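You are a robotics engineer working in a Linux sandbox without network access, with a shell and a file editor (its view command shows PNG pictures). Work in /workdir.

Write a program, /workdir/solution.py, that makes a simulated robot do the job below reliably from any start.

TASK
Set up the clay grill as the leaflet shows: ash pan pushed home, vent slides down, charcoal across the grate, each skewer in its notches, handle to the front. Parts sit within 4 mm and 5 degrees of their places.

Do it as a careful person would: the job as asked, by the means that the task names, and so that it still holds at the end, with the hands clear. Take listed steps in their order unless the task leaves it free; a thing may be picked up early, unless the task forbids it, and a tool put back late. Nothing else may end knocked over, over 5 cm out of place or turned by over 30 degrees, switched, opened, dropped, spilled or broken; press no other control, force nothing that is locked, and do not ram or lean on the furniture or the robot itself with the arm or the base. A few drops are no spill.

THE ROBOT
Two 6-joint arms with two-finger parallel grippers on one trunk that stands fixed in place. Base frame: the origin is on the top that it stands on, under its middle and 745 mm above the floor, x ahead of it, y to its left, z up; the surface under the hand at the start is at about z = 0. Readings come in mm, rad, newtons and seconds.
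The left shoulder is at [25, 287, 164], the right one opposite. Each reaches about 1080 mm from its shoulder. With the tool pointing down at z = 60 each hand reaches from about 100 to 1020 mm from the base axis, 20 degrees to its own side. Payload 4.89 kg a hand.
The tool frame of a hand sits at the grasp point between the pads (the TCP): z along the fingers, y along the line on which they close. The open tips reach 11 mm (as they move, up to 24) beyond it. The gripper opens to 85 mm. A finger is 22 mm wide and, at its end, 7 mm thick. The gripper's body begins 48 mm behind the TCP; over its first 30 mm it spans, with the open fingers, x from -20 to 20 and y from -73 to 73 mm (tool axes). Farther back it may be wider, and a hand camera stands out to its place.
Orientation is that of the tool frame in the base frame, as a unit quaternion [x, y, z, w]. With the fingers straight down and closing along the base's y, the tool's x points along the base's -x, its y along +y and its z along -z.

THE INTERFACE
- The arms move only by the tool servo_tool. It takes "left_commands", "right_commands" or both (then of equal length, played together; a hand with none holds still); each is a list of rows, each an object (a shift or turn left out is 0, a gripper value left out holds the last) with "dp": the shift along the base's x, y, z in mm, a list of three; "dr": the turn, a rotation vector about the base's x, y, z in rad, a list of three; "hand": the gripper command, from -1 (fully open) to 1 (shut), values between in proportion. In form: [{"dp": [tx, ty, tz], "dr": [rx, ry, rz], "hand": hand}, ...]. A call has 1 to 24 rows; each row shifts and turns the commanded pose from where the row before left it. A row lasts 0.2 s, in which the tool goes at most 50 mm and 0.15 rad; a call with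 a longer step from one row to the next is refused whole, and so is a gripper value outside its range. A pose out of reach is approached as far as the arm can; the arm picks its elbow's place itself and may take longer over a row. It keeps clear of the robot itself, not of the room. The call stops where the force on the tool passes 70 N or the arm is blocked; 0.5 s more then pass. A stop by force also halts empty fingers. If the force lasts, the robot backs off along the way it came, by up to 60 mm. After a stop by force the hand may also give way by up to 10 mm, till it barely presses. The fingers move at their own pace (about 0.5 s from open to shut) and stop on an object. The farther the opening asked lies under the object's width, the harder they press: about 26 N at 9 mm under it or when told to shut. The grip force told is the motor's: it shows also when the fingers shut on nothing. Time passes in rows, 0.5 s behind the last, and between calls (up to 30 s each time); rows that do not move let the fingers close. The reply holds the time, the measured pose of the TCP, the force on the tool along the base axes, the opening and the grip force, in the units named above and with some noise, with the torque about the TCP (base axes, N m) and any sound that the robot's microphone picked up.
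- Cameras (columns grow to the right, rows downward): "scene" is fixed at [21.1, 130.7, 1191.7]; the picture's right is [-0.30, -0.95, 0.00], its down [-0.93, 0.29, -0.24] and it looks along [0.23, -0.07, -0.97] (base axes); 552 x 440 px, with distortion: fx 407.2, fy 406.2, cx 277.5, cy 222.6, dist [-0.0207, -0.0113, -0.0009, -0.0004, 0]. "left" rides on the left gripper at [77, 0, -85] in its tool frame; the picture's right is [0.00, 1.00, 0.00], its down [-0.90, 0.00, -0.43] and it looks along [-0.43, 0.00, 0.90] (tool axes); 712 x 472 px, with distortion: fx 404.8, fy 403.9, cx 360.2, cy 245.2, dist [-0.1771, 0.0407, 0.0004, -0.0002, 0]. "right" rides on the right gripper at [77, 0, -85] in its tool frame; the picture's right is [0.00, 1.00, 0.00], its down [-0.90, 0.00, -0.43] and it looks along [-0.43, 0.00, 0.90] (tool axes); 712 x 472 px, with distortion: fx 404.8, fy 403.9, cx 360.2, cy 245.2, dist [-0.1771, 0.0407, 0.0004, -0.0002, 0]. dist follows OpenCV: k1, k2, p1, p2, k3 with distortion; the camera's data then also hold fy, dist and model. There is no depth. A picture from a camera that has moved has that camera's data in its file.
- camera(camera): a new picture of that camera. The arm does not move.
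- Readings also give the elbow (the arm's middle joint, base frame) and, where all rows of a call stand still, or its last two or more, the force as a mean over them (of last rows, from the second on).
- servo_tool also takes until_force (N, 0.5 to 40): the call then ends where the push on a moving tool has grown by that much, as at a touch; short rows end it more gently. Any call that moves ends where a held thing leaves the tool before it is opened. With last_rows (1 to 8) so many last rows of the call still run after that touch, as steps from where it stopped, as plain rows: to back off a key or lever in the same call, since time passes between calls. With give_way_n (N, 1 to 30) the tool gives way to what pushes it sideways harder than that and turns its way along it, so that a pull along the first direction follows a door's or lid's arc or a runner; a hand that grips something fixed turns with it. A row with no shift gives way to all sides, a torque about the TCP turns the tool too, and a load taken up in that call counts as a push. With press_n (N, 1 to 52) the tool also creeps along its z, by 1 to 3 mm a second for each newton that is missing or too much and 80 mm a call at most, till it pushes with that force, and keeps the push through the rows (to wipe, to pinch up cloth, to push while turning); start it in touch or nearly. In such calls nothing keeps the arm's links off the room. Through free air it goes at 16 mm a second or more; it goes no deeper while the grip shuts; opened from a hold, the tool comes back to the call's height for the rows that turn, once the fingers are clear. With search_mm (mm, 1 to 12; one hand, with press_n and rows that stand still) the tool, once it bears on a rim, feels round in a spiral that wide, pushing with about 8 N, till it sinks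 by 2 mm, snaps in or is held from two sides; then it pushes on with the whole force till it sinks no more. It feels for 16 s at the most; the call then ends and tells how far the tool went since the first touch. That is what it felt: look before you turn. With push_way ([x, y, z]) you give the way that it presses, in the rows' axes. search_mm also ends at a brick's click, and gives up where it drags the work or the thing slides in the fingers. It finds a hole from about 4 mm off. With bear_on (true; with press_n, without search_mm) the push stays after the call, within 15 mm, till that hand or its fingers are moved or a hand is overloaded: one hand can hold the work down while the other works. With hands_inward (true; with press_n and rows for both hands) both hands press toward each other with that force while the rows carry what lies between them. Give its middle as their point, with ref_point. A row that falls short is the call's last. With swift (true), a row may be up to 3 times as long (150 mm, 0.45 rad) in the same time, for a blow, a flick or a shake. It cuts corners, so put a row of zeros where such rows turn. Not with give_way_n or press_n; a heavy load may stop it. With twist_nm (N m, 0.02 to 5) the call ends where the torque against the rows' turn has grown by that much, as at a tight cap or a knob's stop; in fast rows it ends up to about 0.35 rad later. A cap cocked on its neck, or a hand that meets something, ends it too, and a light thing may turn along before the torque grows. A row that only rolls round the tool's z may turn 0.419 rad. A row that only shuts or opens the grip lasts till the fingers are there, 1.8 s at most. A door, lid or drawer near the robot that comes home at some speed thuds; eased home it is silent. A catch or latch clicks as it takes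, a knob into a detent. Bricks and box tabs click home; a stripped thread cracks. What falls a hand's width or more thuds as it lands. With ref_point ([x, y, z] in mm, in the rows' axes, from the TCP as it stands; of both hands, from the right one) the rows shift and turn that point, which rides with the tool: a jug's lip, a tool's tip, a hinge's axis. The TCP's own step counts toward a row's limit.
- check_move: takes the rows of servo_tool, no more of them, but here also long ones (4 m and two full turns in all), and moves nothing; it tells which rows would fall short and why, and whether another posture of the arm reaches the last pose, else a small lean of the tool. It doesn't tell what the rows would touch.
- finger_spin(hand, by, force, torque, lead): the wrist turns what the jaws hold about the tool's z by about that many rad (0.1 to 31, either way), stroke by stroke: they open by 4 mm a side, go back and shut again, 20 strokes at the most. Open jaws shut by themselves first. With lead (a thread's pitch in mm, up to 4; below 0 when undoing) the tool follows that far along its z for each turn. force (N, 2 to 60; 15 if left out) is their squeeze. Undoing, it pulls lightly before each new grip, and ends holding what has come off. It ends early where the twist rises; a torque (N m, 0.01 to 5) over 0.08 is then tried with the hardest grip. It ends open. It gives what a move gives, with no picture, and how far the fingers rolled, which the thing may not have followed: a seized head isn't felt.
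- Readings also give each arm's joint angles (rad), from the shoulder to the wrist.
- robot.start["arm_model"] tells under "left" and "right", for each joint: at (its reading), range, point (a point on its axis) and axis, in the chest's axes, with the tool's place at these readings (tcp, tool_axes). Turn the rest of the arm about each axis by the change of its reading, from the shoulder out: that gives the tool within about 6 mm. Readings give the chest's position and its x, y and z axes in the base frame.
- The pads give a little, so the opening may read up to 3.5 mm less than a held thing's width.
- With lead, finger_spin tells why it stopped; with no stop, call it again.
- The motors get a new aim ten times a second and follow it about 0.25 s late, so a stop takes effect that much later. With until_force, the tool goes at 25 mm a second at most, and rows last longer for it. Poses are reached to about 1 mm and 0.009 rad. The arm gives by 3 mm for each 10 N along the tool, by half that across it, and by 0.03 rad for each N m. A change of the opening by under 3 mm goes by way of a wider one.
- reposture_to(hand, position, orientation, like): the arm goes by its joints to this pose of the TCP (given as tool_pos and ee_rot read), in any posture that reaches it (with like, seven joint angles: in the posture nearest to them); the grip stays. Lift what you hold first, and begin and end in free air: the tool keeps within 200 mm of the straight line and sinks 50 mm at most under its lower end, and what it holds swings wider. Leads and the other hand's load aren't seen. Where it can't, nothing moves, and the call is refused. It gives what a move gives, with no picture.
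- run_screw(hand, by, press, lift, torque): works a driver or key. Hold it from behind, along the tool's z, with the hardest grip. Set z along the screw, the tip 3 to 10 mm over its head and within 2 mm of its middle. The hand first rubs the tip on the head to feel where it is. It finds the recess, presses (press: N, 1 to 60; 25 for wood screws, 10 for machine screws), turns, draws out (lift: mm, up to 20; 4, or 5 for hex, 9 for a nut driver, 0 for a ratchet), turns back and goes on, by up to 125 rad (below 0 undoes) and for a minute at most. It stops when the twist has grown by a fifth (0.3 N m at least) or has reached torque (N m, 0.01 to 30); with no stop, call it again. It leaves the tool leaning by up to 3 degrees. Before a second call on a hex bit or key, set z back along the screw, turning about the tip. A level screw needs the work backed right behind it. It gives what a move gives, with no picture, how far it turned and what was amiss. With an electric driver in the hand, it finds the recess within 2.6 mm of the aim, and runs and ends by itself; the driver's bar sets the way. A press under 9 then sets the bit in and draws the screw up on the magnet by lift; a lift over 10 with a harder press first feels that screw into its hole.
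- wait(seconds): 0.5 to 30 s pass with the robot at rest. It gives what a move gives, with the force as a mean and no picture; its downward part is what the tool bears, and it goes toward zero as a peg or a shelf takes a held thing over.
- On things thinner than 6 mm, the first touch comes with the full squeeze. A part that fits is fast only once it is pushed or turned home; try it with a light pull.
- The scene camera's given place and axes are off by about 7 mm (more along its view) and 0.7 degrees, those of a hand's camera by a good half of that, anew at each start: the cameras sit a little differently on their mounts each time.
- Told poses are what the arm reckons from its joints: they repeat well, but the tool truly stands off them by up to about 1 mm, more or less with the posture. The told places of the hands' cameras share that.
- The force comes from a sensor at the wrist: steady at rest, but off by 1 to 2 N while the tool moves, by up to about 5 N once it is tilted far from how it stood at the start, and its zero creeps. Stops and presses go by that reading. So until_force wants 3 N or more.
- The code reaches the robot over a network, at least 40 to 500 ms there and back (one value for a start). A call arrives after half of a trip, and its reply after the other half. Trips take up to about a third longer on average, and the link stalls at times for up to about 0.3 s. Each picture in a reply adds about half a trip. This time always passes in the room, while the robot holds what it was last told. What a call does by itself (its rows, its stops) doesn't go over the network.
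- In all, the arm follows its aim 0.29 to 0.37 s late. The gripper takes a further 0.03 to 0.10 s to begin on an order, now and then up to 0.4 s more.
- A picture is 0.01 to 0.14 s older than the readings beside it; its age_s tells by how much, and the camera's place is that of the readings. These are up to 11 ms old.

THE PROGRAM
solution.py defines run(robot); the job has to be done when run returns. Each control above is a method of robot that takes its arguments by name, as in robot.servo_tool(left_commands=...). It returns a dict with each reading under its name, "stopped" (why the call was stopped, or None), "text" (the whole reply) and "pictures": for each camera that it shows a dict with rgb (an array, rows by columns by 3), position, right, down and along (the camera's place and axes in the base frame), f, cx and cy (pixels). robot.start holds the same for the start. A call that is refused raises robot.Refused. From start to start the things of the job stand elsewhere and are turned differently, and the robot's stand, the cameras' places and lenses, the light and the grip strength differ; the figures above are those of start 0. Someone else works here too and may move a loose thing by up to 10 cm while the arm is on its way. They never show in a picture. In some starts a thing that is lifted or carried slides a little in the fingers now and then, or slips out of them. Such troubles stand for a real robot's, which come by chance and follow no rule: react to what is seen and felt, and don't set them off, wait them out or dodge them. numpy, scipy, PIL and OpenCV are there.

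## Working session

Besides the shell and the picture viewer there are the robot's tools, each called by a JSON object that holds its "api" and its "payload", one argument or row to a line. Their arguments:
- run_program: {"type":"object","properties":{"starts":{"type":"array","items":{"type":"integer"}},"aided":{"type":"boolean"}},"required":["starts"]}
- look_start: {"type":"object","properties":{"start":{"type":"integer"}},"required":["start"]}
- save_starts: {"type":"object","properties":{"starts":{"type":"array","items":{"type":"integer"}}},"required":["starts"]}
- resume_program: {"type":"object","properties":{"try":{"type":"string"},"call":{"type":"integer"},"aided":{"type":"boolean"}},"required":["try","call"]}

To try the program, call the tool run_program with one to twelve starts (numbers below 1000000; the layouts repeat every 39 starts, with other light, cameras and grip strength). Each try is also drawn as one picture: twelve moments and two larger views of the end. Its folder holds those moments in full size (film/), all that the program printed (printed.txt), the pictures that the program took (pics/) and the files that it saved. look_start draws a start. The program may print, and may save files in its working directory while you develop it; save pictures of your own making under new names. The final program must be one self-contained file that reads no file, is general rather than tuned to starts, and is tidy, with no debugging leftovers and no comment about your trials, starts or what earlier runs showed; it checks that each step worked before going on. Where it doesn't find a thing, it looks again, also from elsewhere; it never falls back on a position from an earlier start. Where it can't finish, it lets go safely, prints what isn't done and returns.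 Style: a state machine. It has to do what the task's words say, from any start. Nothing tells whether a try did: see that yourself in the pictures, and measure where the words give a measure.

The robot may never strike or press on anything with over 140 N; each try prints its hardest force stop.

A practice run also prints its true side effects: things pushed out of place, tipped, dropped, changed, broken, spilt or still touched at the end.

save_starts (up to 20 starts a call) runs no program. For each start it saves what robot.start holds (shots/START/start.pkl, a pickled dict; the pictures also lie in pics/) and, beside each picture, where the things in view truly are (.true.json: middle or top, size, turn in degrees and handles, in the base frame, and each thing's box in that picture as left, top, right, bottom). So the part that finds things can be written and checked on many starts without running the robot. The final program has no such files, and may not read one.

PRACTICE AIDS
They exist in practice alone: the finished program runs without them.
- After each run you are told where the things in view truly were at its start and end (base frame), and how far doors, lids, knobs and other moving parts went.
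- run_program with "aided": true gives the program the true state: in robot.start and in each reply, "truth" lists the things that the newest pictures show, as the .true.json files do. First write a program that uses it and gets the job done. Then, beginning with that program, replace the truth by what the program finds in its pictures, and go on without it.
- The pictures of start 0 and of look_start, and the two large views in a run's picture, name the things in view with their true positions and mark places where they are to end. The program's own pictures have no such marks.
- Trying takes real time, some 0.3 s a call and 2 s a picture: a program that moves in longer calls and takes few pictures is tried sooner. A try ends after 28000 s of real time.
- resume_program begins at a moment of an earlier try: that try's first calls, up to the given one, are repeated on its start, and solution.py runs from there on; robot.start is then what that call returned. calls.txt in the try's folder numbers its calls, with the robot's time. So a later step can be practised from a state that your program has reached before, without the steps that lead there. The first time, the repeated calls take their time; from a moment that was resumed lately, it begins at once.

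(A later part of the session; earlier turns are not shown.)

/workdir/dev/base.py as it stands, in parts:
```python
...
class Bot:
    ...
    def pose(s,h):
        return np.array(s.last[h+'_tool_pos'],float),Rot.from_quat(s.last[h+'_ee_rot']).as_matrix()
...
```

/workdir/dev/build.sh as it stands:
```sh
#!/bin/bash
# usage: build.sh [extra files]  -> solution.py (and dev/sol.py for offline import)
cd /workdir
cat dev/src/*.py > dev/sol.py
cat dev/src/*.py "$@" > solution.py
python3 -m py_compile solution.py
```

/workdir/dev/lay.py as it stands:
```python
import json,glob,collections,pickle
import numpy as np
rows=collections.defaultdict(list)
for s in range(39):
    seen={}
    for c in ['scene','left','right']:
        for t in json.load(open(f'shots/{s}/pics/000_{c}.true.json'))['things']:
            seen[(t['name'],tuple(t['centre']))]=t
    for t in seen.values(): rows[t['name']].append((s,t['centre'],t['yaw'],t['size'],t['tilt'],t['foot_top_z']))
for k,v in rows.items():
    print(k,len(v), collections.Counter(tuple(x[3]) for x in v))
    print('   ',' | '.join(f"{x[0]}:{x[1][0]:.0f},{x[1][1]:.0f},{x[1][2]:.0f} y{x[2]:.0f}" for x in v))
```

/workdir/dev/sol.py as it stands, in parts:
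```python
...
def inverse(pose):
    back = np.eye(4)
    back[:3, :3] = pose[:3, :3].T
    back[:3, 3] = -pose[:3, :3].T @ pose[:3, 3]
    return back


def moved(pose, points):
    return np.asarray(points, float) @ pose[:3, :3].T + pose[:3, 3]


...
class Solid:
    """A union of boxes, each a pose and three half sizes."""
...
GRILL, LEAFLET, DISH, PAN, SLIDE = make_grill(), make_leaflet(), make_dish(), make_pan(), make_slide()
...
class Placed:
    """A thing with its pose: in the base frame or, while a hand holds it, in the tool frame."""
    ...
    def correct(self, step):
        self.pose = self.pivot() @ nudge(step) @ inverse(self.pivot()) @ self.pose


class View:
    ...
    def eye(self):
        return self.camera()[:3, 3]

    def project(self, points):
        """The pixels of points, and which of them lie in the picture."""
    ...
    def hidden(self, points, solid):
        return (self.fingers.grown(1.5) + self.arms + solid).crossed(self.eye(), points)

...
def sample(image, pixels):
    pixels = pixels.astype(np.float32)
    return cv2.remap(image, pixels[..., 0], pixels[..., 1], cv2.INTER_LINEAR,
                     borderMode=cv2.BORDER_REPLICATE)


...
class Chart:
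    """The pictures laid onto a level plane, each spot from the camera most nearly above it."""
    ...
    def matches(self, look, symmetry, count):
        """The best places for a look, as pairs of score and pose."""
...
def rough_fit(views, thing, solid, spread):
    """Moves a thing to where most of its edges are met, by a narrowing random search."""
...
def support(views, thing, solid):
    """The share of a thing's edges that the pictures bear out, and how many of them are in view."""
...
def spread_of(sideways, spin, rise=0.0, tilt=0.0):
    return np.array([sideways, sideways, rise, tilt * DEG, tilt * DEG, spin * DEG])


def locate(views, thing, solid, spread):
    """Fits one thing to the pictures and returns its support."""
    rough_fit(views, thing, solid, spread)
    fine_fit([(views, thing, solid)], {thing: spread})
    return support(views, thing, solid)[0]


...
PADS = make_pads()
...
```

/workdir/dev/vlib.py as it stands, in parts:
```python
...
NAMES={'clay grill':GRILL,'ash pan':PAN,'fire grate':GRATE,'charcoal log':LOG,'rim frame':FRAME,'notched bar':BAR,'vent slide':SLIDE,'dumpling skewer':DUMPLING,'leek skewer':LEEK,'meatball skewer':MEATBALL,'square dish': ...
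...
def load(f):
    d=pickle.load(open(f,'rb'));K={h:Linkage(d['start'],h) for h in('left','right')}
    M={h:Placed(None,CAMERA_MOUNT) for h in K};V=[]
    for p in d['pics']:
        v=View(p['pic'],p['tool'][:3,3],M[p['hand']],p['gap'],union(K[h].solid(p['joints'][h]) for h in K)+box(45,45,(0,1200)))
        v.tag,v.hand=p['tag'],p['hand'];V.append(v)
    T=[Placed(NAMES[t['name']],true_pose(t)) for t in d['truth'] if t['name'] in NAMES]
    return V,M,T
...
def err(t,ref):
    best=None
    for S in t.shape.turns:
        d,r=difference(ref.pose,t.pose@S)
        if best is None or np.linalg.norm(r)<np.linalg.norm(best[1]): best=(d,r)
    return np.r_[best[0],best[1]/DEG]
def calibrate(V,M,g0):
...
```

```bash
cd /workdir && cat dev/e6.py dev/e7.py dev/v4.py dev/c1.py; python3 dev/lay.py | head -60
```

```text
class Placed:
    def __init__(s,shape,pose): s.shape,s.pose=shape,pose
CAMERA_MOUNT=shift(76.7,0,-84.4)@turn(Y,-math.asin(0.4302))@turn(Z,math.pi/2)
def station(eye,target,heading):
    """camera at eye, looking at target, picture-down toward heading"""
    along=unit(np.array(target,float)-eye);way=np.array([math.cos(heading),math.sin(heading),0])
    right=unit(np.cross(way,along));pose=shift(*eye);pose[:3,:3]=np.c_[right,np.cross(along,right),along]
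    return pose@inverse(CAMERA_MOUNT)
def run(robot):
    import pickle
    H={h:Hand(robot,h) for h in('left','right')};other={'left':'right','right':'left'}
    truth={}
    def note(r):
        for t in r.get('truth') or []: truth[(t['name'],tuple(t['centre']))]=t
    note(robot.start)
    eye=robot.start['pictures']['scene']['position'];print('scene cam',eye)
    room=box((-500,1500),1500,(-50,0))+box((600,900),(-250,560),(0,270))+box(45,45,(0,1200))+box((300,600),(-420,230),(0,116))
    pics=[]
    def go(h,pose):
        sp=Space(H[h].arm,room,H[other[h]].balls(H[other[h]].joints),[85])
        legs=sp.route(H[h].aim,pose)
        if legs is None: print('no route',h,pose[:3,3]);return False
        for leg in legs:
            s=H[h].follow(leg)
            if s: print('stop',s)
        pass
        return True
    def snap(h,tag):
        r=robot.camera(camera=h);note(r)
        pics.append(dict(tag=tag,hand=h,pic=r['pictures'][h],tool=H[h].pose,gap=H[h].gap,joints={k:H[k].joints for k in H}))
    def park(h): go(h,H[h].arm.tool([-0.6,-0.3,1.6,1.3,math.pi/2,0]))
    park('right')
    for h,pts in(('left',((520,30),(230,30),(230,330),(520,330))),('right',((520,-570),(230,-570),(230,-270),(520,-270)))):
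        for x,y in pts:
            out=unit(np.array([x,y,0])-H[h].arm.base*[1,1,0])
            for d in(0,50,100,150):
                if go(h,station(np.array([x,y,480.])+d*out,(x,y,0),0)): snap(h,'survey');break
        g=[t for t in truth.values() if t['name']=='clay grill'][-1];c=np.array([*g['centre'][:2],115.])
        for a in(-1.3,0,1.3):
            e=c+[-40*math.cos(a),-40*math.sin(a),240 if a else 190]
            if go(h,station(e,c+[45*math.cos(a),45*math.sin(a),0],a)): snap(h,'cal')
        park(h)
    pickle.dump(dict(start={k:v for k,v in robot.start.items()},pics=pics,truth=list(truth.values())),open('survey.pkl','wb'))

class Placed:
    def __init__(s,shape,pose): s.shape,s.pose=shape,pose
CAMERA_MOUNT=np.eye(4)
def run(robot):
    np.set_printoptions(suppress=True,linewidth=150)
    h=Hand(robot,'left')
    P=standing(450,200,0.7,260)@turn(Y,0.3)@DOWN
    h.follow([P])
    def show(t):
        d=difference(h.aim,h.pose);e=difference(P,h.pose)
        print(t,'err',np.round(d[0],1),np.round(d[1]*1000).astype(int),'abs',np.round(e[0],1),np.round(e[1]*1000).astype(int),'q',np.round(1000*(h.joints-h.arm.solve(P))).astype(int))
    show('0')
    for i in range(12): h.follow([P[:,:]@np.eye(4)*1 if 0 else shift(*P[:3,3])@turn(Z,0.002*(i+1))@shift(*-P[:3,3])@P]);show('yaw')
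    h.follow([P]);show('0')
    for i in range(12): h.follow([shift(0.2*(i+1))@P]);show('x')
    h.follow([P]);show('0')
    for i in range(10): h.follow([shift(*P[:3,3])@turn(Y,0.002*(i+1))@shift(*-P[:3,3])@P]);show('pitch')
    h.follow([P]);show('0')
    for i in range(8): h.follow([shift(z=-4.5*(i+1))@P],step=1.5);show('down')
    for i in range(4): h.follow([P]);show('back');h.follow([shift(20*i,10,30)@P@turn(Z,0.3*i)])
    for i in range(4): h.follow([P,P,P],until_force=8);show('backu');h.follow([shift(5*i,10,10)@P@turn(Z,0.1*i)])
from vlib import *
R={}
for f in sorted(glob.glob('../runs/011*/survey.pkl')):
    V,M,T=load(f);g0=[t for t in T if t.shape is GRILL][0]
    G=calibrate(V,M,g0);known=[G['left']];t0=time.time()
    for shape,n,cell in((LEAFLET,1,6),(FRAME,1,3),(PAN,1,3),(GRATE,1,3),(LOG,3,3),(BAR,2,2),(DUMPLING,1,2),(LEEK,1,2),(MEATBALL,1,2),(DISH,1,4),(SLIDE,2,1.5)):
        t1=time.time()
        solid=union(k.solid() for k in known)
        ch=Chart(V,((0,800),(-860,620)),shape.look[0],cell,solid);t2=time.time()
        new=[]
        for sc,P in ch.matches(shape.look[1],len(shape.turns),n+3):
            sk='skewer' in shape.name
            t=Placed(shape,P@shift(z=shape.height+3*sk))
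            s=locate(V,t,solid,spread_of(3,3 if shape in(LOG,SLIDE) or sk else 1.5,2*sk))
            e=min((err(t,r) for r in T if r.shape is shape),key=lambda e:np.linalg.norm(e[:2]),default=np.full(6,99))
            ok=np.linalg.norm(e[:2])<5 and abs(e[5])<6
            R.setdefault(shape.name,[]).append([ok,sc,s,*e[[0,1,2,5]],t2-t1,time.time()-t2])
            if len(new)<n:
                new.append(t)
                if not ok: print(f[8:20],shape.name,'top is wrong',round(sc,2),round(s,2),e,t.pose[:2,3])
        known+=new
    print(f,round(time.time()-t0,1))
for k,A in R.items():
    A=np.array(A);g=A[A[:,0]==1];b=A[A[:,0]==0]
    print(k.ljust(16),len(g),'score',np.percentile(g[:,1],[0,15,50]),'sup',np.percentile(g[:,2],[0,15,50]),'| bad',np.sort(b[:,1])[-3:],np.sort(b[:,2])[-3:],'rms',np.sqrt((g[:,3:7]**2).mean(0)),'t',A[:,7:].max(0))
import pickle,glob
from sol import *
np.set_printoptions(precision=2,suppress=True,linewidth=170)
CAMERA_MOUNT=shift(76.7,0,-84.4)@turn(Y,-math.asin(0.4302))@turn(Z,math.pi/2)
pts={'clay grill':[('white',(60,58,115)),('inside',(0,0,115))],'ash pan':[('pan',(0,10,2)),('ptab',(0,-60,27))],'fire grate':[('grate',(55,0,6)),('grate',(0,41,6))],'charcoal log':[('log',(0,0,36))],'rim frame':[('frame',(0,60,15))],'notched bar':[('bar',(33,0,16))],'vent slide':[('slide',(2,0,33))],
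'dumpling skewer':[('dump',(0,16.5,26))],'leek skewer':[('leek',(0,16.5,22))],'meatball skewer':[('meat',(0,16.5,26))],'square dish':[('dish',(26,-50,5))],'leaflet':[('leaf',(0,-92,6))]}
res={};woods=[]
for f in sorted(glob.glob('../runs/011*/survey.pkl')):
    d=pickle.load(open(f,'rb'))
    for p in d['pics']:
        if p['tag']!='survey':continue
        q=p['pic'];im=cv2.GaussianBlur(q['rgb'].astype(np.float32),(0,0),1)
        l=np.log(im+4);F=np.dstack([l.mean(2),l[...,0]-l[...,2],l[...,1]-(l[...,0]+l[...,2])/2])
        m=(F[...,1]>0.3)&(abs(F[...,2])<0.2);m[320:]=0
        w=np.median(F[m],axis=0);woods.append([*w,*np.percentile(F[m][:,1],[5,95]),*np.percentile(F[m][:,0],[5,95])]);woods[-1][3:5]-=w[1];woods[-1][5:]-=w[0]
        C=np.c_[q['right'],q['down'],q['along']]
        for t in d['truth']:
            for n,pt in pts.get(t['name'],[]):
                P=moved(standing(*t['centre'][:2],t['yaw']*DEG),pt);c=(P-q['position'])@C
                x,y=c[:2]/c[2];r=x*x+y*y
                if r>0.3: continue
                k=1-.1771*r+.0407*r*r;u,v=404.8*x*k+360.2,404*y*k+245.2
                if 0<v<300: res.setdefault(n,[]).append(F[int(v+.5),int(u+.5)]-w)
print(np.percentile(woods,[0,10,50,90,100],axis=0))
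for n,v in res.items(): print(n.ljust(7),len(v),*[np.percentile(np.array(v)[:,i],[3,15,50,85,97]) for i in range(3)])
clay grill 39 Counter({(266.0, 135.0, 115.0): 39})
    0:445,-33,58 y81 | 1:467,40,58 y-95 | 2:466,23,58 y-97 | 3:445,-158,58 y-87 | 4:460,30,58 y-87 | 5:477,42,58 y-90 | 6:410,-70,58 y-90 | 7:448,25,58 y-90 | 8:457,32,58 y-91 | 9:463,-75,58 y-92 | 10:490,5,58 y-97 | 11:460,30,58 y-90 | 12:485,50,58 y-88 | 13:475,33,58 y-93 | 14:442,-261,58 y-88 | 15:419,96,58 y-90 | 16:497,-58,58 y-86 | 17:460,30,58 y-90 | 18:503,34,58 y-96 | 19:479,33,58 y71 | 20:484,49,58 y-87 | 21:487,45,58 y-96 | 22:416,87,58 y-91 | 23:452,-38,58 y-92 | 24:463,69,58 y-89 | 25:504,28,58 y-93 | 26:460,-69,58 y-88 | 27:469,43,58 y-82 | 28:484,82,58 y-83 | 29:480,-286,58 y-89 | 30:458,-91,58 y-89 | 31:455,23,58 y-87 | 32:460,-70,58 y-90 | 33:473,37,58 y-88 | 34:475,-260,58 y-92 | 35:450,14,58 y-92 | 36:489,32,58 y-93 | 37:450,19,58 y-88 | 38:470,-285,58 y90
ash pan 39 Counter({(160.0, 144.0, 30.0): 39})
    0:262,-55,15 y-90 | 1:300,62,15 y-89 | 2:278,35,15 y-93 | 3:236,-131,15 y17 | 4:275,78,15 y-80 | 5:303,18,15 y-176 | 6:220,-19,15 y84 | 7:260,48,15 y-62 | 8:265,53,15 y-101 | 9:251,-63,15 y-70 | 10:300,61,15 y-93 | 11:271,80,15 y161 | 12:279,20,15 y91 | 13:270,49,15 y-84 | 14:253,-249,15 y-110 | 15:243,118,15 y-84 | 16:273,-42,15 y-94 | 17:248,64,15 y74 | 18:268,47,15 y-107 | 19:261,6,15 y-93 | 20:280,83,15 y72 | 21:294,30,15 y-101 | 22:230,74,15 y-91 | 23:282,-3,15 y-94 | 24:265,128,15 y-109 | 25:304,22,15 y-118 | 26:269,-39,15 y-19 | 27:267,19,15 y-85 | 28:258,122,15 y-59 | 29:273,-270,15 y-104 | 30:277,-57,15 y-91 | 31:265,22,15 y-91 | 32:246,-47,15 y77 | 33:288,24,15 y-14 | 34:251,-240,15 y-67 | 35:252,64,15 y-82 | 36:290,103,15 y136 | 37:239,123,15 y170 | 38:266,-208,15 y-62
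fire grate 39 Counter({(210.0, 96.0, 22.0): 39})
    0:204,316,11 y-94 | 1:272,331,11 y-109 | 2:253,283,11 y-118 | 3:179,98,11 y-111 | 4:213,316,11 y-118 | 5:283,392,11 y102 | 6:155,223,11 y-112 | 7:209,284,11 y99 | 8:213,296,11 y-110 | 9:205,207,11 y-57 | 10:266,280,11 y-77 | 11:195,327,11 y-88 | 12:284,379,11 y-92 | 13:218,288,11 y-116 | 14:183,13,11 y-77 | 15:245,368,11 y-94 | 16:232,292,11 y76 | 17:235,323,11 y-68 | 18:215,311,11 y-85 | 19:209,259,11 y-118 | 20:221,321,11 y-106 | 21:241,253,11 y-109 | 22:212,429,11 y-97 | 23:269,384,11 y80 | 24:267,363,11 y-87 | 25:275,256,11 y-105 | 26:180,201,11 y-115 | 27:182,242,11 y-106 | 28:258,397,11 y-65 | 29:256,-44,11 y-102 | 30:152,155,11 y-104 | 31:169,262,11 y-79 | 32:183,232,11 y-70 | 33:274,318,11 y-105 | 34:248,34,11 y-70 | 35:184,288,11 y-96 | 36:241,353,11 y-80 | 37:209,335,11 y94 | 38:188,46,11 y-64
charcoal log 108 Counter({(41.0, 84.0, 36.0): 108})
    0:112,114,18 y-3 | 0:104,-136,18 y-131 | 0:195,-212,18 y-174 | 1:242,-293,18 y156 | 1:179,118,18 y-170 | 1:256,-444,18 y36 | 2:241,-413,18 y-29 | 2:230,-139,18 y-177 | 3:264,-442,18 y14 | 3:217,-331,18 y-41 | 4:122,-106,18 y65 | 4:297,-88,18 y-84 | 4:207,-254,18 y72 | 5:283,-177,18 y39 | 5:195,-290,18 y112 | 5:277,-405,18 y79 | 6:187,-215,18 y-18 | 7:192,-144,18 y-97 | 7:301,-162,18 y97 | 7:203,-273,18 y53 | 8:235,-151,18 y58 | 8:201,-307,18 y-84 | 9:279,-266,18 y-20 | 9:156,-257,18 y-55 | 9:203,-402,18 y54 | 10:266,-85,18 y-104 | 10:280,-166,18 y-80 | 10:260,-285,18 y-155 | 11:222,-113,18 y70 | 11:265,-262,18 y119 | 11:195,-381,18 y150 | 12:57,-154,18 y-25 | 12:191,-132,18 y-50 | 12:184,-252,18 y-127 | 13:291,-102,18 y-24 | 13:362,-264,18 y-118 | 13:238,-369,18 y106 | 14:267,-413,18 y-111 | 14:179,-537,18 y98 | 14:327,-595,18 y154 | 15:256,-13,18 y-91 | 15:150,-62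,18 y167 | 15:197,-166,18 y129 | 16:180,-181,18 y119 | 16:171,-266,18 y-100 | 16:197,-363,18 y-90 | 17:228,-132,18 y-178 | 17:343,-392,18 y134 | 17:107,-206,18 y-134 | 18:349,-111,18 y-56 | 18:90,-59,18 y17 | 18:245,-339,18 y171 | 19:222,-183,18 y-61 | 19:65,-232,18 y-38 | 20:239,-197,18 y18 | 20:109,-294,18 y-135 | 20:403,-459,18 y174 | 21:223,-347,18 y74 | 22:193,238,18 y-129 | 22:48,-207,18 y-175 | 22:126,-143,18 y2 | 23:279,-145,18 y-57 | 23:169,-221,18 y173 | 23:263,-389,18 y-84 | 24:230,-58,18 y-108 | 24:172,-147,18 y120 | 24:175,-327,18 y-94 | 25:240,-133,18 y-89 | 25:475,-460,18 y105 | 25:258,-418,18 y169 | 26:293,-224,18 y13 | 26:207,-387,18 y39 | 26:204,-273,18 y138 | 27:306,-128,18 y-3 | 27:226,-201,18 y-145 | 27:202,-343,18 y-56 | 28:133,-66,18 y-163 | 28:220,-195,18 y-103 | 28:257,-50,18 y69 | 29:242,-431,18 y-157 | 29:124,-540,18 y134 | 29:204,-678,18 y-89 | 30:257,-216,18 y94 | 30:266,-321,18 y-124 | 30:243,-527,18 y69 | 31:306,-123,18 y99 | 31:170,-186,18 y-102 | 31:273,-405,18 y-57 | 32:284,-548,18 y0 | 32:658,-141,18 y145 | 32:250,-327,18 y123 | 33:274,-112,18 y-85 | 33:274,-211,18 y154 | 33:298,-333,18 y134 | 34:216,-405,18 y-8 | 34:161,-550,18 y-171 | 34:153,-675,18 y50 | 35:157,-147,18 y98 | 35:284,-104,18 y-97 | 35:265,-438,18 y-34 | 36:574,-166,18 y88 | 36:308,-83,18 y8 | 36:271,-312,18 y-33 | 37:296,-43,18 y146 | 37:131,-126,18 y173 | 38:200,-682,18 y64 | 38:292,-595,18 y-91 | 38:255,-497,18 y21
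vent slide 78 Counter({(30.0, 50.0, 44.0): 78})
    0:335,-239,22 y-97 | 0:434,-221,22 y110 | 1:372,-150,22 y-76 | 1:505,-157,22 y116 | 2:343,-201,22 y-104 | 2:447,-148,22 y88 | 3:315,-283,22 y-85 | 3:485,-360,22 y108 | 4:317,-193,22 y-95 | 4:470,-188,22 y113 | 5:387,-151,22 y-122 | 5:550,-133,22 y179 | 6:331,-265,22 y-54 | 6:434,-266,22 y87 | 7:385,-174,22 y164 | 7:517,-159,22 y82 | 8:337,-123,22 y-51 | 8:417,-144,22 y-179 | 9:358,-268,22 y3 | 9:489,-246,22 y77 | 10:380,-184,22 y174 | 10:477,-177,22 y76 | 11:331,-123,22 y-69 | 11:459,-172,22 y152 | 12:299,-114,22 y128 | 12:397,-183,22 y-165 | 13:372,-140,22 y-101 | 13:539,-183,22 y-155 | 14:341,-496,22 y-125 | 14:432,-461,22 y114 | 15:325,-142,22 y-94 | 15:487,-116,22 y100 | 16:277,-232,22 y-66 | 16:527,-278,22 y-5 | 17:381,-186,22 y-75 | 17:455,-160,22 y-146 | 18:252,-93,22 y-99 | 18:442,-172,22 y103 | 19:383,-155,22 y-89 | 19:514,-160,22 y108 | 20:380,-131,22 y128 | 20:505,-165,22 y80 | 21:374,-144,22 y-77 | 21:488,-195,22 y85 | 22:258,-81,22 y28 | 22:445,-124,22 y-58 | 23:327,-231,22 y-57 | 23:434,-215,22 y107 | 24:328,-145,22 y-110 | 24:333,-70,22 y81 | 25:346,-143,22 y-161 | 25:488,-191,22 y112 | 26:369,-251,22 y-94 | 26:500,-273,22 y64 | 27:369,-207,22 y-87 | 27:476,-141,22 y76 | 28:389,-138,22 y-90 | 28:359,-48,22 y93 | 29:330,-447,22 y-60 | 29:432,-477,22 y117 | 30:358,-269,22 y-104 | 30:500,-275,22 y90 | 31:323,-191,22 y-111 | 31:458,-170,22 y179 | 32:358,-274,22 y-107 | 32:475,-306,22 y95 | 33:362,-160,22 y-115 | 33:551,-142,22 y-153 | 34:382,-484,22 y-81 | 34:453,-450,22 y-140 | 35:275,-181,22 y-58 | 35:436,-167,22 y115 | 36:289,-178,22 y-88 | 36:387,-166,22 y109 | 37:280,-172,22 y-71 | 37:473,-165,22 y104 | 38:315,-383,22 y-104 | 38:432,-480,22 y96
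rim frame 39 Counter({(258.0, 143.0, 25.0): 39})
    0:372,269,13 y92 | 1:449,367,13 y91 | 2:437,353,13 y-89 | 3:368,167,13 y-87 | 4:458,378,13 y-90 | 5:444,331,13 y-91 | 6:353,231,13 y-91 | 7:418,367,13 y-75 | 8:442,351,13 y-101 | 9:395,208,13 y-89 | 10:434,347,13 y90 | 11:391,450,13 y-108 | 12:429,339,13 y-92 | 13:420,348,13 y-101 | 14:375,50,13 y-83 | 15:402,423,13 y-87 | 16:427,254,13 y-93 | 17:432,350,13 y-100 | 18:399,327,13 y-84 | 19:422,343,13 y-95 | 20:437,360,13 y-82 | 21:438,340,13 y-91 | 22:384,418,13 y-95 | 23:436,301,13 y-90 | 24:441,423,13 y-83 | 25:446,324,13 y-91 | 26:433,237,13 y-78 | 27:448,363,13 y-94 | 28:445,392,13 y-86 | 29:425,62,13 y-91 | 30:327,217,13 y-93 | 31:416,349,13 y-114 | 32:393,246,13 y-71 | 33:440,356,13 y-92 | 34:439,49,13 y-92 | 35:445,300,13 y-94 | 36:419,365,13 y-98 | 37:449,323,13 y-91 | 38:416,70,13 y-103
notched bar 78 Counter({(246.0, 12.0, 16.0): 78})
    0:518,331,8 y-91 | 0:615,-309,8 y-108 | 1:566,341,8 y-91 | 1:672,-141,8 y136 | 2:561,311,8 y-91 | 2:645,-186,8 y-175 | 3:522,151,8 y-88 | 3:670,-415,8 y-128 | 4:557,330,8 y-90 | 4:606,-159,8 y-68 | 5:557,330,8 y-90 | 5:610,-131,8 y-91 | 6:480,285,8 y-99 | 6:557,-200,8 y104 | 7:554,353,8 y-89 | 7:677,-218,8 y-50 | 8:563,326,8 y-88 | 8:645,-237,8 y100 | 9:561,137,8 y-89 | 9:628,-211,8 y78 | 10:553,322,8 y-99 | 10:655,-338,8 y-61 | 11:568,260,8 y84 | 11:605,-108,8 y-114 | 12:543,349,8 y-96 | 12:615,-206,8 y79 | 13:552,326,8 y-85 | 13:681,-77,8 y126 | 14:500,68,8 y-86 | 14:620,-393,8 y-70 | 15:507,380,8 y-90 | 15:610,-102,8 y69 | 16:554,260,8 y-101 | 16:660,-302,8 y60 | 17:573,366,8 y-85 | 17:651,-130,8 y144 | 18:564,356,8 y-84 | 18:720,-314,8 y101 | 19:565,369,8 y-97 | 19:664,-206,8 y-110 | 20:573,350,8 y-89 | 20:697,-165,8 y88 | 21:551,359,8 y-82 | 21:650,-302,8 y105 | 22:503,370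,8 y-89 | 22:698,-184,8 y88 | 23:568,255,8 y-86 | 23:635,-165,8 y-110 | 24:556,355,8 y-91 | 24:599,-73,8 y72 | 25:563,338,8 y-85 | 25:653,-276,8 y-39 | 26:555,309,8 y92 | 26:630,-197,8 y-95 | 27:561,379,8 y-92 | 27:683,-229,8 y43 | 28:562,373,8 y-88 | 28:671,-143,8 y-62 | 29:551,143,8 y90 | 29:666,-385,8 y-73 | 30:454,248,8 y-97 | 30:655,-353,8 y-120 | 31:557,330,8 y-90 | 31:611,-218,8 y61 | 32:560,78,8 y-91 | 32:670,-348,8 y-107 | 33:552,320,8 y-86 | 33:654,-74,8 y94 | 34:541,39,8 y-93 | 34:586,-466,8 y97 | 35:557,330,8 y-90 | 35:564,-114,8 y-91 | 36:548,372,8 y-94 | 36:718,-108,8 y-110 | 37:552,325,8 y-93 | 37:647,-134,8 y98 | 38:546,-10,8 y-87 | 38:611,-609,8 y81
dumpling skewer 39 Counter({(26.0, 177.0, 26.0): 39})
    0:318,-376,18 y-86 | 1:444,-303,18 y-95 | 2:461,-336,18 y-102 | 3:428,-547,18 y-72 | 4:413,-349,18 y-72 | 5:443,-330,18 y-85 | 6:439,-440,18 y-101 | 7:425,-315,18 y-90 | 8:425,-305,18 y-91 | 9:427,-434,18 y-92 | 10:444,-314,18 y-91 | 11:425,-315,18 y-90 | 12:374,-350,18 y-77 | 13:546,-339,18 y-91 | 14:495,-629,18 y-94 | 15:395,-308,18 y-86 | 16:440,-451,18 y-88 | 17:534,-352,18 y-104 | 18:468,-354,18 y76 | 19:425,-315,18 y-90 | 20:425,-315,18 y-90 | 21:464,-358,18 y-88 | 22:365,-264,18 y-88 | 23:426,-365,18 y-90 | 24:396,-305,18 y-62 | 25:426,-315,18 y-90 | 26:433,-423,18 y-90 | 27:410,-336,18 y-84 | 28:452,-263,18 y-89 | 29:422,-609,18 y-85 | 30:442,-431,18 y-109 | 31:425,-315,18 y-90 | 32:453,-463,18 y-98 | 33:476,-313,18 y-83 | 34:424,-657,18 y-85 | 35:439,-304,18 y-90 | 36:485,-353,18 y-99 | 37:386,-315,18 y-102 | 38:450,-604,18 y-88
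leek skewer 39 Counter({(22.0, 177.0, 22.0): 39})
    0:341,-484,12 y-119 | 1:439,-354,16 y-95 | 2:463,-444,12 y129 | 3:444,-596,16 y-72 | 4:429,-398,16 y-72 | 5:447,-381,16 y-85 | 6:429,-491,16 y-101 | 7:425,-367,16 y-90 | 8:424,-357,16 y-91 | 9:424,-486,16 y-92 | 10:460,-446,11 y113 | 11:425,-367,16 y-90 | 12:386,-401,16 y-77 | 13:530,-404,16 y-88 | 14:491,-681,16 y-94 | 15:399,-360,16 y-86 | 16:443,-503,16 y-88 | 17:521,-402,16 y-104 | 18:437,-399,16 y-104 | 19:529,-468,11 y85 | 20:425,-367,16 y-90 | 21:466,-410,16 y-88 | 22:370,-395,11 y56 | 23:441,-498,11 y42 | 24:415,-363,16 y-72 | 25:440,-368,16 y-96 | 26:434,-475,16 y-90 | 27:415,-387,16 y-84 | 28:473,-385,12 y157 | 29:438,-712,12 y-134 | 30:425,-481,16 y-109 | 31:441,-440,11 y106 | 32:445,-514,16 y-98 | 33:483,-365,16 y-83 | 34:429,-709,16 y-85 | 35:394,-451,11 y2 | 36:476,-404,16 y-99 | 37:373,-422,12 y109 | 38:425,-768,11 y-60
meatball skewer 39 Counter({(26.0, 177.0, 26.0): 39})
    0:315,-324,18 y-86 | 1:449,-251,18 y-95 | 2:472,-286,18 y-102 | 3:412,-497,18 y-72 | 4:397,-299,18 y-72 | 5:439,-278,18 y-85 | 6:449,-389,18 y-101 | 7:425,-263,18 y-90 | 8:426,-253,18 y-91 | 9:429,-382,18 y-92 | 10:445,-262,18 y-91 | 11:425,-263,18 y-90 | 12:397,-279,18 y116 | 13:548,-287,18 y-91 | 14:498,-577,18 y-94 | 15:392,-256,18 y-86 | 16:438,-399,18 y-88 | 17:547,-301,18 y-104 | 18:462,-298,18 y-104 | 19:425,-263,18 y-90 | 20:425,-263,18 y-90 | 21:461,-306,18 y-88 | 22:363,-212,18 y-88 | 23:426,-313,18 y-90 | 24:372,-259,18 y-62 | 25:426,-263,18 y-90 | 26:433,-371,18 y-90 | 27:404,-284,18 y-84 | 28:451,-211,18 y-89 | 29:417,-557,18 y-85 | 30:459,-382,18 y-109 | 31:425,-263,18 y-90 | 32:460,-411,18 y-98 | 33:470,-261,18 y-83 | 34:420,-606,18 y-85 | 35:438,-252,18 y-90 | 36:493,-302,18 y-99 | 37:397,-264,18 y-102 | 38:448,-552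,18 y-88
leaflet 38 Counter({(420.0, 193.0, 265.0): 38})
    0:649,230,133 y-90 | 1:690,276,133 y-89 | 2:694,302,133 y-89 | 3:691,53,133 y-88 | 4:683,242,133 y-92 | 5:683,258,133 y-92 | 6:638,200,133 y-91 | 7:691,314,133 y-92 | 8:692,311,133 y-92 | 9:688,147,133 y-89 | 10:691,273,133 y-90 | 11:699,280,133 y-90 | 12:678,242,133 y-90 | 13:692,281,133 y-92 | 14:676,-14,133 y-90 | 15:642,327,133 y-90 | 16:697,108,133 y-90 | 17:699,282,133 y-90 | 18:699,280,133 y-90 | 19:699,280,133 y-90 | 20:699,280,133 y-90 | 21:688,255,133 y-90 | 22:626,286,133 y-90 | 23:696,250,133 y-89 | 24:691,343,133 y-91 | 25:699,280,133 y-90 | 26:692,174,133 y-90 | 27:695,336,133 y-91 | 28:691,318,133 y-91 | 29:699,-20,133 y-90 | 30:681,165,133 y-90 | 31:687,306,133 y-92 | 33:695,294,133 y-90 | 34:692,8,133 y-92 | 35:675,253,133 y-90 | 36:679,290,133 y-89 | 37:687,303,133 y-92 | 38:690,7,133 y-92
square dish 37 Counter({(165.0, 185.0, 11.0): 37})
    0:319,-376,6 y-86 | 1:446,-303,6 y-95 | 2:462,-337,6 y-102 | 3:429,-546,6 y-72 | 4:415,-348,6 y-72 | 5:444,-330,6 y-85 | 6:440,-440,6 y-101 | 7:427,-315,6 y-90 | 8:426,-305,6 y-91 | 9:428,-434,6 y-92 | 10:446,-314,6 y-91 | 11:427,-315,6 y-90 | 12:376,-350,6 y-77 | 13:548,-339,6 y-91 | 14:496,-629,6 y-94 | 15:397,-308,6 y-86 | 16:442,-451,6 y-88 | 17:535,-352,6 y-104 | 18:451,-349,6 y-104 | 19:427,-315,6 y-90 | 20:427,-315,6 y-90 | 21:465,-358,6 y-88 | 22:366,-264,6 y-88 | 23:427,-365,6 y-90 | 24:398,-304,6 y-62 | 25:427,-315,6 y-90 | 26:435,-423,6 y-90 | 27:411,-335,6 y-84 | 28:453,-263,6 y-89 | 30:443,-432,6 y-109 | 31:427,-315,6 y-90 | 32:454,-463,6 y-98 | 33:478,-313,6 y-83 | 35:440,-304,6 y-90 | 36:486,-353,6 y-99 | 37:387,-315,6 y-102 | 38:451,-604,6 y-88
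```

View /workdir/start0/pics/000_scene.png

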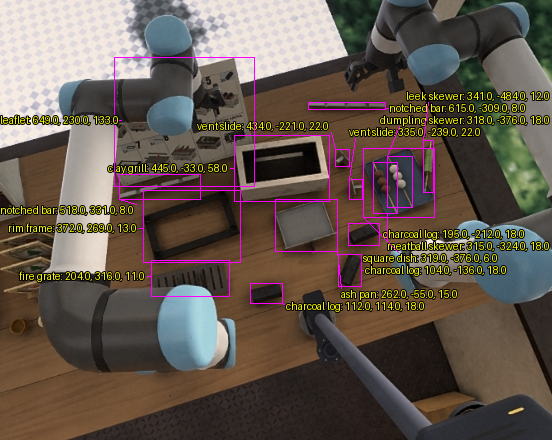

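```bash
cd /workdir/dev && ./build.sh && cat > v6.py <<'EOF'
from vlib import *
ims=[]
for n in (0,6,19,29,34,12):
    V,M,T=load(f'../runs/011_start{n}/survey.pkl');g0=[t for t in T if t.shape is GRILL][0]
    G=calibrate(V,M,g0);g=G['left']
    row=[]
    for side in (-1,1):
        xs,zs=np.meshgrid(np.arange(-140,140,0.5)*-side,np.arange(125,-5,-0.5))
        P=moved(g.pose,np.dstack([xs,np.full_like(xs,67.5*side),zs]).reshape(-1,3))
        best=None
        for v in V:
            e=moved(inverse(g.pose),v.eye());px,ok=v.project(P)
            m=(e[1]*side-67.5)/np.linalg.norm(e)**2*ok.mean()*(1-v.hidden(P[::97],Solid()).mean())
            if best is None or m>best[0]: best=(m,v,px)
        im=sample(best[1].rgb,best[2].reshape(*xs.shape,2))[:,:,::-1]
        row.append((255*(im/np.percentile(best[1].rgb,99.5)).clip(0,1)**0.7).astype(np.uint8))
    ims.append(np.hstack(row))
    d=pickle.load(open(f'../runs/011_start{n}/survey.pkl','rb'))
    print(n,g0.pose[:2,3],[(t['name'],t['centre'],t['size']) for t in d['truth'] if t['name'] not in NAMES or t['name']=='leaflet'])
cv2.imwrite('a.png',np.vstack(ims))
import glob
A=[]
for n in range(39):
    s=pickle.load(open(f'../shots/{n}/start.pkl','rb'));A.append(s['left_tool_pos']+s['right_tool_pos']+s['chest position'])
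print(np.min(A,0),np.max(A,0))
EOF
python3 v6.py
```

```text
0 [445. -33.] [('leaflet', [649.0, 230.0, 133.0], [420.0, 193.0, 265.0]), ('maple panel', [437.0, 700.0, 78.0], [106.0, 5.0, 139.0]), ('pine panel', [401.0, 700.0, 78.0], [106.0, 5.0, 139.0])]
6 [410. -70.] [('leaflet', [638.0, 200.0, 133.0], [420.0, 193.0, 265.0]), ('maple panel', [305.0, 650.0, 78.0], [106.0, 5.0, 139.0]), ('pine panel', [356.0, 650.0, 78.0], [106.0, 5.0, 139.0]), ('maple panel', [437.0, 650.0, 78.0], [106.0, 5.0, 139.0])]
19 [479.  33.] [('leaflet', [699.0, 280.0, 133.0], [420.0, 193.0, 265.0]), ('pine panel', [407.0, 750.0, 78.0], [106.0, 5.0, 139.0]), ('pine panel', [451.0, 750.0, 78.0], [106.0, 5.0, 139.0])]
29 [ 480. -286.] [('leaflet', [699.0, -20.0, 133.0], [420.0, 193.0, 265.0]), ('maple panel', [355.0, 450.0, 78.0], [106.0, 5.0, 139.0]), ('pine panel', [406.0, 450.0, 78.0], [106.0, 5.0, 139.0]), ('maple panel', [487.0, 450.0, 78.0], [106.0, 5.0, 139.0]), ('pine panel', [450.0, 450.0, 78.0], [106.0, 5.0, 139.0])]
34 [ 475. -260.] [('leaflet', [692.0, 8.0, 133.0], [420.0, 193.0, 265.0]), ('maple panel', [355.0, 450.0, 78.0], [106.0, 5.0, 139.0]), ('pine panel', [406.0, 450.0, 78.0], [106.0, 5.0, 139.0]), ('maple panel', [487.0, 450.0, 78.0], [106.0, 5.0, 139.0]), ('pine panel', [450.0, 450.0, 78.0], [106.0, 5.0, 139.0])]
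12 [485.  50.] [('leaflet', [678.0, 242.0, 133.0], [420.0, 193.0, 265.0]), ('pine panel', [407.0, 750.0, 78.0], [106.0, 5.0, 139.0]), ('pine panel', [451.0, 750.0, 78.0], [106.0, 5.0, 139.0])]
[ 380.8  -75.4  286.   207.8 -917.6  289.5   -0.1   -0.2  163.8] [ 652.3  364.1  392.1  653.8 -162.2  387.6    0.2    0.3  164.2]
```

View /workdir/dev/a.png

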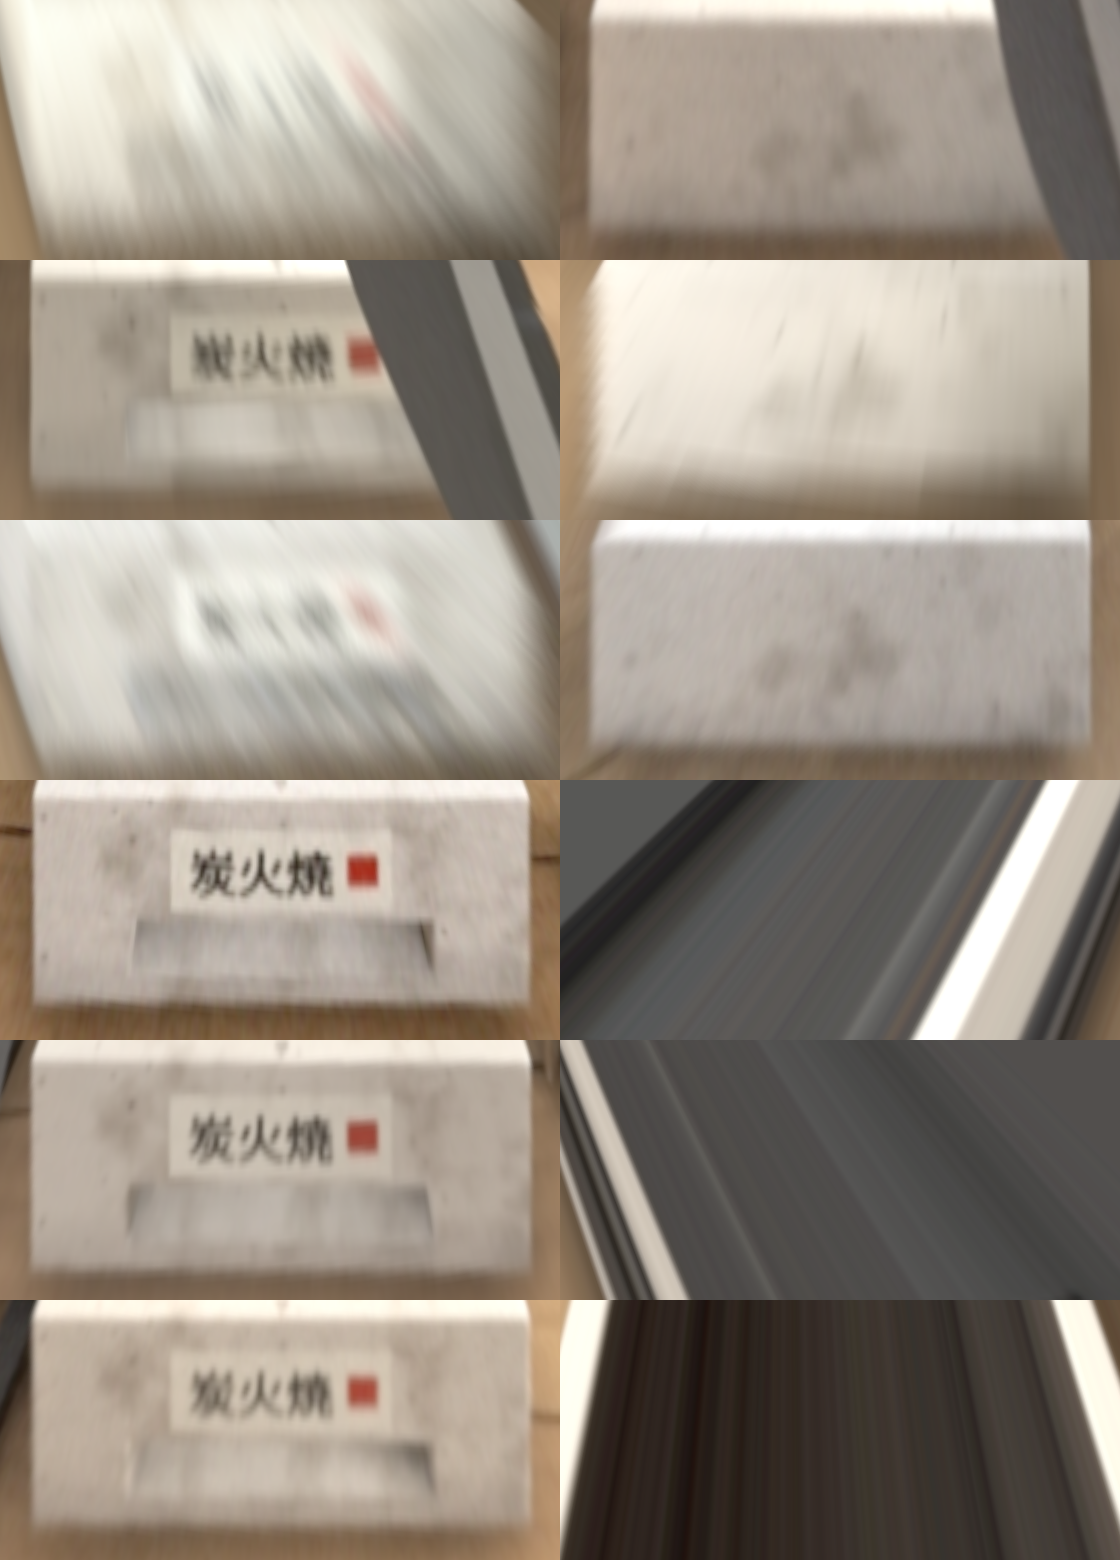

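```bash
cd /workdir/dev
cat > v7.py <<'EOF'
from vlib import *
# uncalibrated grill + leaflet search with the six standard stations
for f in sorted(glob.glob('../runs/011*/survey.pkl')):
    V,M,T=load(f);g0=[t for t in T if t.shape is GRILL][0];l0=[t for t in T if t.shape is LEAFLET][0]
    W=[v for v in V if v.tag=='survey' and v.eye()[1]>-450]
    for h in M:
        pads=Placed(PADS,np.eye(4),True)
        rough_fit([v for v in W if v.hand==h],pads,Solid(),np.array([2.5,2.5,3,0,0,0]));M[h].correct(np.r_[-pads.pose[:3,3],0,0,0])
    t0=time.time()
    for shape,ref in((GRILL,g0),(LEAFLET,l0)):
        height,cell,patches=shape.look
        solid=Solid() if shape is GRILL else g0.solid()
        ch=Chart(W,((0,820),(-860,680)),height,cell,solid)
        for sc,P in ch.matches(patches,len(shape.turns),4):
            t=Placed(shape,P);e0=err(t,ref)
            s=locate(W,t,solid,spread_of(5,1.5) if shape is GRILL else spread_of(14,1.5))
            print(f[8:20],shape.name,len(W),round(sc,2),round(s,2),round(support(W,t,solid)[1]),e0[[0,1,5]],err(t,ref)[[0,1,5]])
    print(time.time()-t0)
EOF
python3 v7.py
```

```text
011_start0/s grill 6 0.85 0.77 962 [-1.   -3.    0.18] [0.15 0.59 0.73]
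011_start0/s grill 6 0.54 0.64 966 [ -5.   -27.     0.18] [ -2.46 -17.6    0.77]
011_start0/s grill 6 0.52 0.67 938 [ 3.   21.    0.18] [ 2.71 18.43  0.76]
011_start0/s grill 6 0.5 0.58 936 [ 7.   45.    0.18] [ 6.78 46.48  0.74]
011_start0/s leaflet 6 1.22 0.61 86 [ 1.   0.  -1.3] [-16.1    0.02  -0.3 ]
011_start0/s leaflet 6 1.16 0.61 86 [ 1.  30.  -1.3] [-15.34  -0.01  -0.38]
011_start0/s leaflet 6 1.15 0.61 86 [  1.  -30.   -1.3] [-16.26   0.01  -0.25]
011_start0/s leaflet 6 1.12 0.7 43 [ 1.  60.  -1.3] [-5.55 95.38  1.04]
2.1682591438293457
011_start12/ grill 6 0.9 0.93 902 [-5.   -2.   -0.24] [-2.64 -1.14  0.64]
011_start12/ grill 6 0.52 0.73 895 [ -1.   -42.    -0.24] [ -0.74 -41.78   0.4 ]
011_start12/ grill 6 0.5 0.72 946 [-5.   42.   -0.24] [-4.68 43.78  0.82]
011_start12/ grill 6 0.45 0.65 913 [ -1.   -70.    -0.24] [  0.47 -69.07   0.32]
011_start12/ leaflet 6 1.17 0.66 72 [-3.   3.  -1.3] [-17.16  -2.38  -1.19]
011_start12/ leaflet 6 1.1 0.66 72 [-3.  33.  -1.3] [-17.21  -2.38  -1.21]
011_start12/ leaflet 6 1.07 0.66 72 [ -3.  -27.   -1.3] [-17.14  -2.37  -1.2 ]
011_start12/ leaflet 6 1.06 0.55 90 [ 107. -112.   90.] [  98.95 -112.4    90.21]
1.9627001285552979
011_start19/ grill 6 0.89 0.93 920 [ 1.   -1.   -0.41] [-0.11 -1.85  0.2 ]
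011_start19/ grill 6 0.52 0.68 937 [-15.   -45.    -0.41] [-14.59 -44.39   0.19]
011_start19/ grill 6 0.5 0.74 891 [13.   35.   -0.41] [12.   33.68  0.18]
011_start19/ grill 6 0.46 0.68 846 [21.   59.   -0.41] [21.04 60.17  0.17]
011_start19/ leaflet 6 1.13 0.55 68 [ 116. -115.   90.] [  96.85 -107.15   90.89]
011_start19/ leaflet 6 1.11 0.6 58 [ 1.   0.  -1.3] [ -8.84 -14.57  -6.26]
011_start19/ leaflet 6 1.07 0.61 59 [  1.  -30.   -1.3] [ -6.47 -14.76  -6.53]
011_start19/ leaflet 6 1.05 0.35 61 [  1.  -60.   -1.3] [  0.34 -88.57  -0.67]
1.9832470417022705
011_start22/ grill 6 0.9 0.9 1074 [ 0.   -3.   -0.76] [-0.03 -2.03 -0.13]
011_start22/ grill 6 0.53 0.67 1051 [  0.   -43.    -0.76] [ -1.02 -49.26  -0.3 ]
011_start22/ grill 6 0.49 0.69 1014 [ 0.   45.    2.76] [ 0.83 39.53 -0.1 ]
011_start22/ grill 6 0.48 0.79 1043 [ 4.   21.   -0.76] [ 0.38 16.96 -0.13]
011_start22/ leaflet 6 1.06 0.62 107 [ 4.  -1.  -1.3] [-21.33  -1.83   1.11]
011_start22/ leaflet 6 0.99 0.55 64 [  4.  -31.   -1.3] [0.47 1.31 1.62]
011_start22/ leaflet 6 0.98 0.54 53 [ 4.  29.  -1.3] [21.97 16.2  -4.29]
011_start22/ leaflet 6 0.95 0.37 81 [  4.  -61.   -1.3] [  8.68 -85.1    0.5 ]
1.992161750793457
011_start29/ grill 5 0.64 0.99 333 [0.   2.   0.76] [-0.21 -1.51  0.3 ]
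011_start29/ grill 5 0.46 0.84 352 [-4.   26.    0.76] [-0.62 16.42  0.3 ]
011_start29/ grill 5 0.45 0.76 407 [-4.   54.    0.76] [-1.39 50.1   0.29]
011_start29/ grill 5 0.37 0.6 450 [-4.   82.    0.76] [-2.07 81.47  0.27]
011_start29/ leaflet 5 1.14 0.1 24 [ 1.  80.   1.3] [ 2.49 44.32  2.5 ]
011_start29/ leaflet 5 1.12 0.84 24 [ 1.   0.  -1.3] [-18.61  -7.98  -4.66]
011_start29/ leaflet 5 1.11 0.45 60 [116. 115. -90.] [116.48 102.28 -88.02]
011_start29/ leaflet 5 1.11 0.83 23 [ 1.  30.  -1.3] [ -8.01 -11.8   -4.44]
1.674304485321045
011_start34/ grill 5 0.74 0.99 368 [1.   0.   0.24] [ 0.32 -0.52 -0.22]
011_start34/ grill 5 0.52 0.82 421 [ 1.   28.    0.24] [ 1.78 36.92 -0.16]
011_start34/ grill 5 0.46 0.73 445 [ 1.   56.    0.24] [ 2.49 56.11 -0.12]
011_start34/ grill 5 0.44 0.91 355 [ -3.   -24.     0.24] [ -0.36 -18.5   -0.22]
011_start34/ leaflet 5 1.26 0.6 24 [-2.  -3.   0.7] [ -6.94 -16.61  -0.68]
011_start34/ leaflet 5 1.21 0.58 39 [-2.  27.   0.7] [ 4.12 -8.58 -1.99]
011_start34/ leaflet 5 1.2 0.22 28 [ 3.  52.   0.7] [-0.91 19.74  1.66]
011_start34/ leaflet 5 1.18 0.48 25 [ -2.  -33.    0.7] [-20.99  -1.21  -2.21]
1.7353479862213135
011_start37/ grill 6 0.91 0.78 952 [ 2.    1.   -0.24] [1.73 0.36 0.22]
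011_start37/ grill 6 0.54 0.58 961 [  2.   -35.    -0.24] [  3.24 -39.15   0.15]
011_start37/ grill 6 0.48 0.58 963 [ 2.   53.   -0.24] [-0.21 50.04  0.26]
011_start37/ grill 6 0.47 0.53 967 [  6.   -59.    -0.24] [  3.95 -58.04   0.15]
011_start37/ leaflet 6 1.32 0.5 53 [ 3.  -8.   0.7] [-6.53 13.58  2.94]
011_start37/ leaflet 6 1.27 0.37 48 [  3.  -38.    0.7] [-12.04   1.74   1.77]
011_start37/ leaflet 6 1.24 0.53 48 [ 3.  22.   0.7] [-16.11  11.59   2.83]
011_start37/ leaflet 6 1.21 0.3 68 [  3.  -68.    0.7] [-15.29 -87.71   2.93]
1.9609954357147217
011_start6/s grill 6 0.89 0.68 1053 [ 2.   -2.   -1.76] [-1.81 -1.62 -0.01]
011_start6/s grill 6 0.52 0.5 1000 [  2.   -46.    -1.76] [ -1.8  -48.1    0.04]
011_start6/s grill 6 0.5 0.55 1098 [ 2.   34.   -1.76] [-1.78 28.23 -0.06]
011_start6/s grill 6 0.46 0.47 978 [ -2.   -70.    -1.76] [ -1.78 -68.27   0.09]
011_start6/s leaflet 6 1.34 0.68 89 [ 2.   0.  -0.3] [-12.62  -3.07  -1.47]
011_start6/s leaflet 6 1.26 0.68 89 [  2.  -30.   -0.3] [-12.61  -3.07  -1.47]
011_start6/s leaflet 6 1.26 0.69 87 [ 2.  30.  -0.3] [-11.84  -3.17  -1.48]
011_start6/s leaflet 6 1.2 0.65 54 [ 2.  60.  -0.3] [12.01 93.92  2.32]
2.0415892601013184
```

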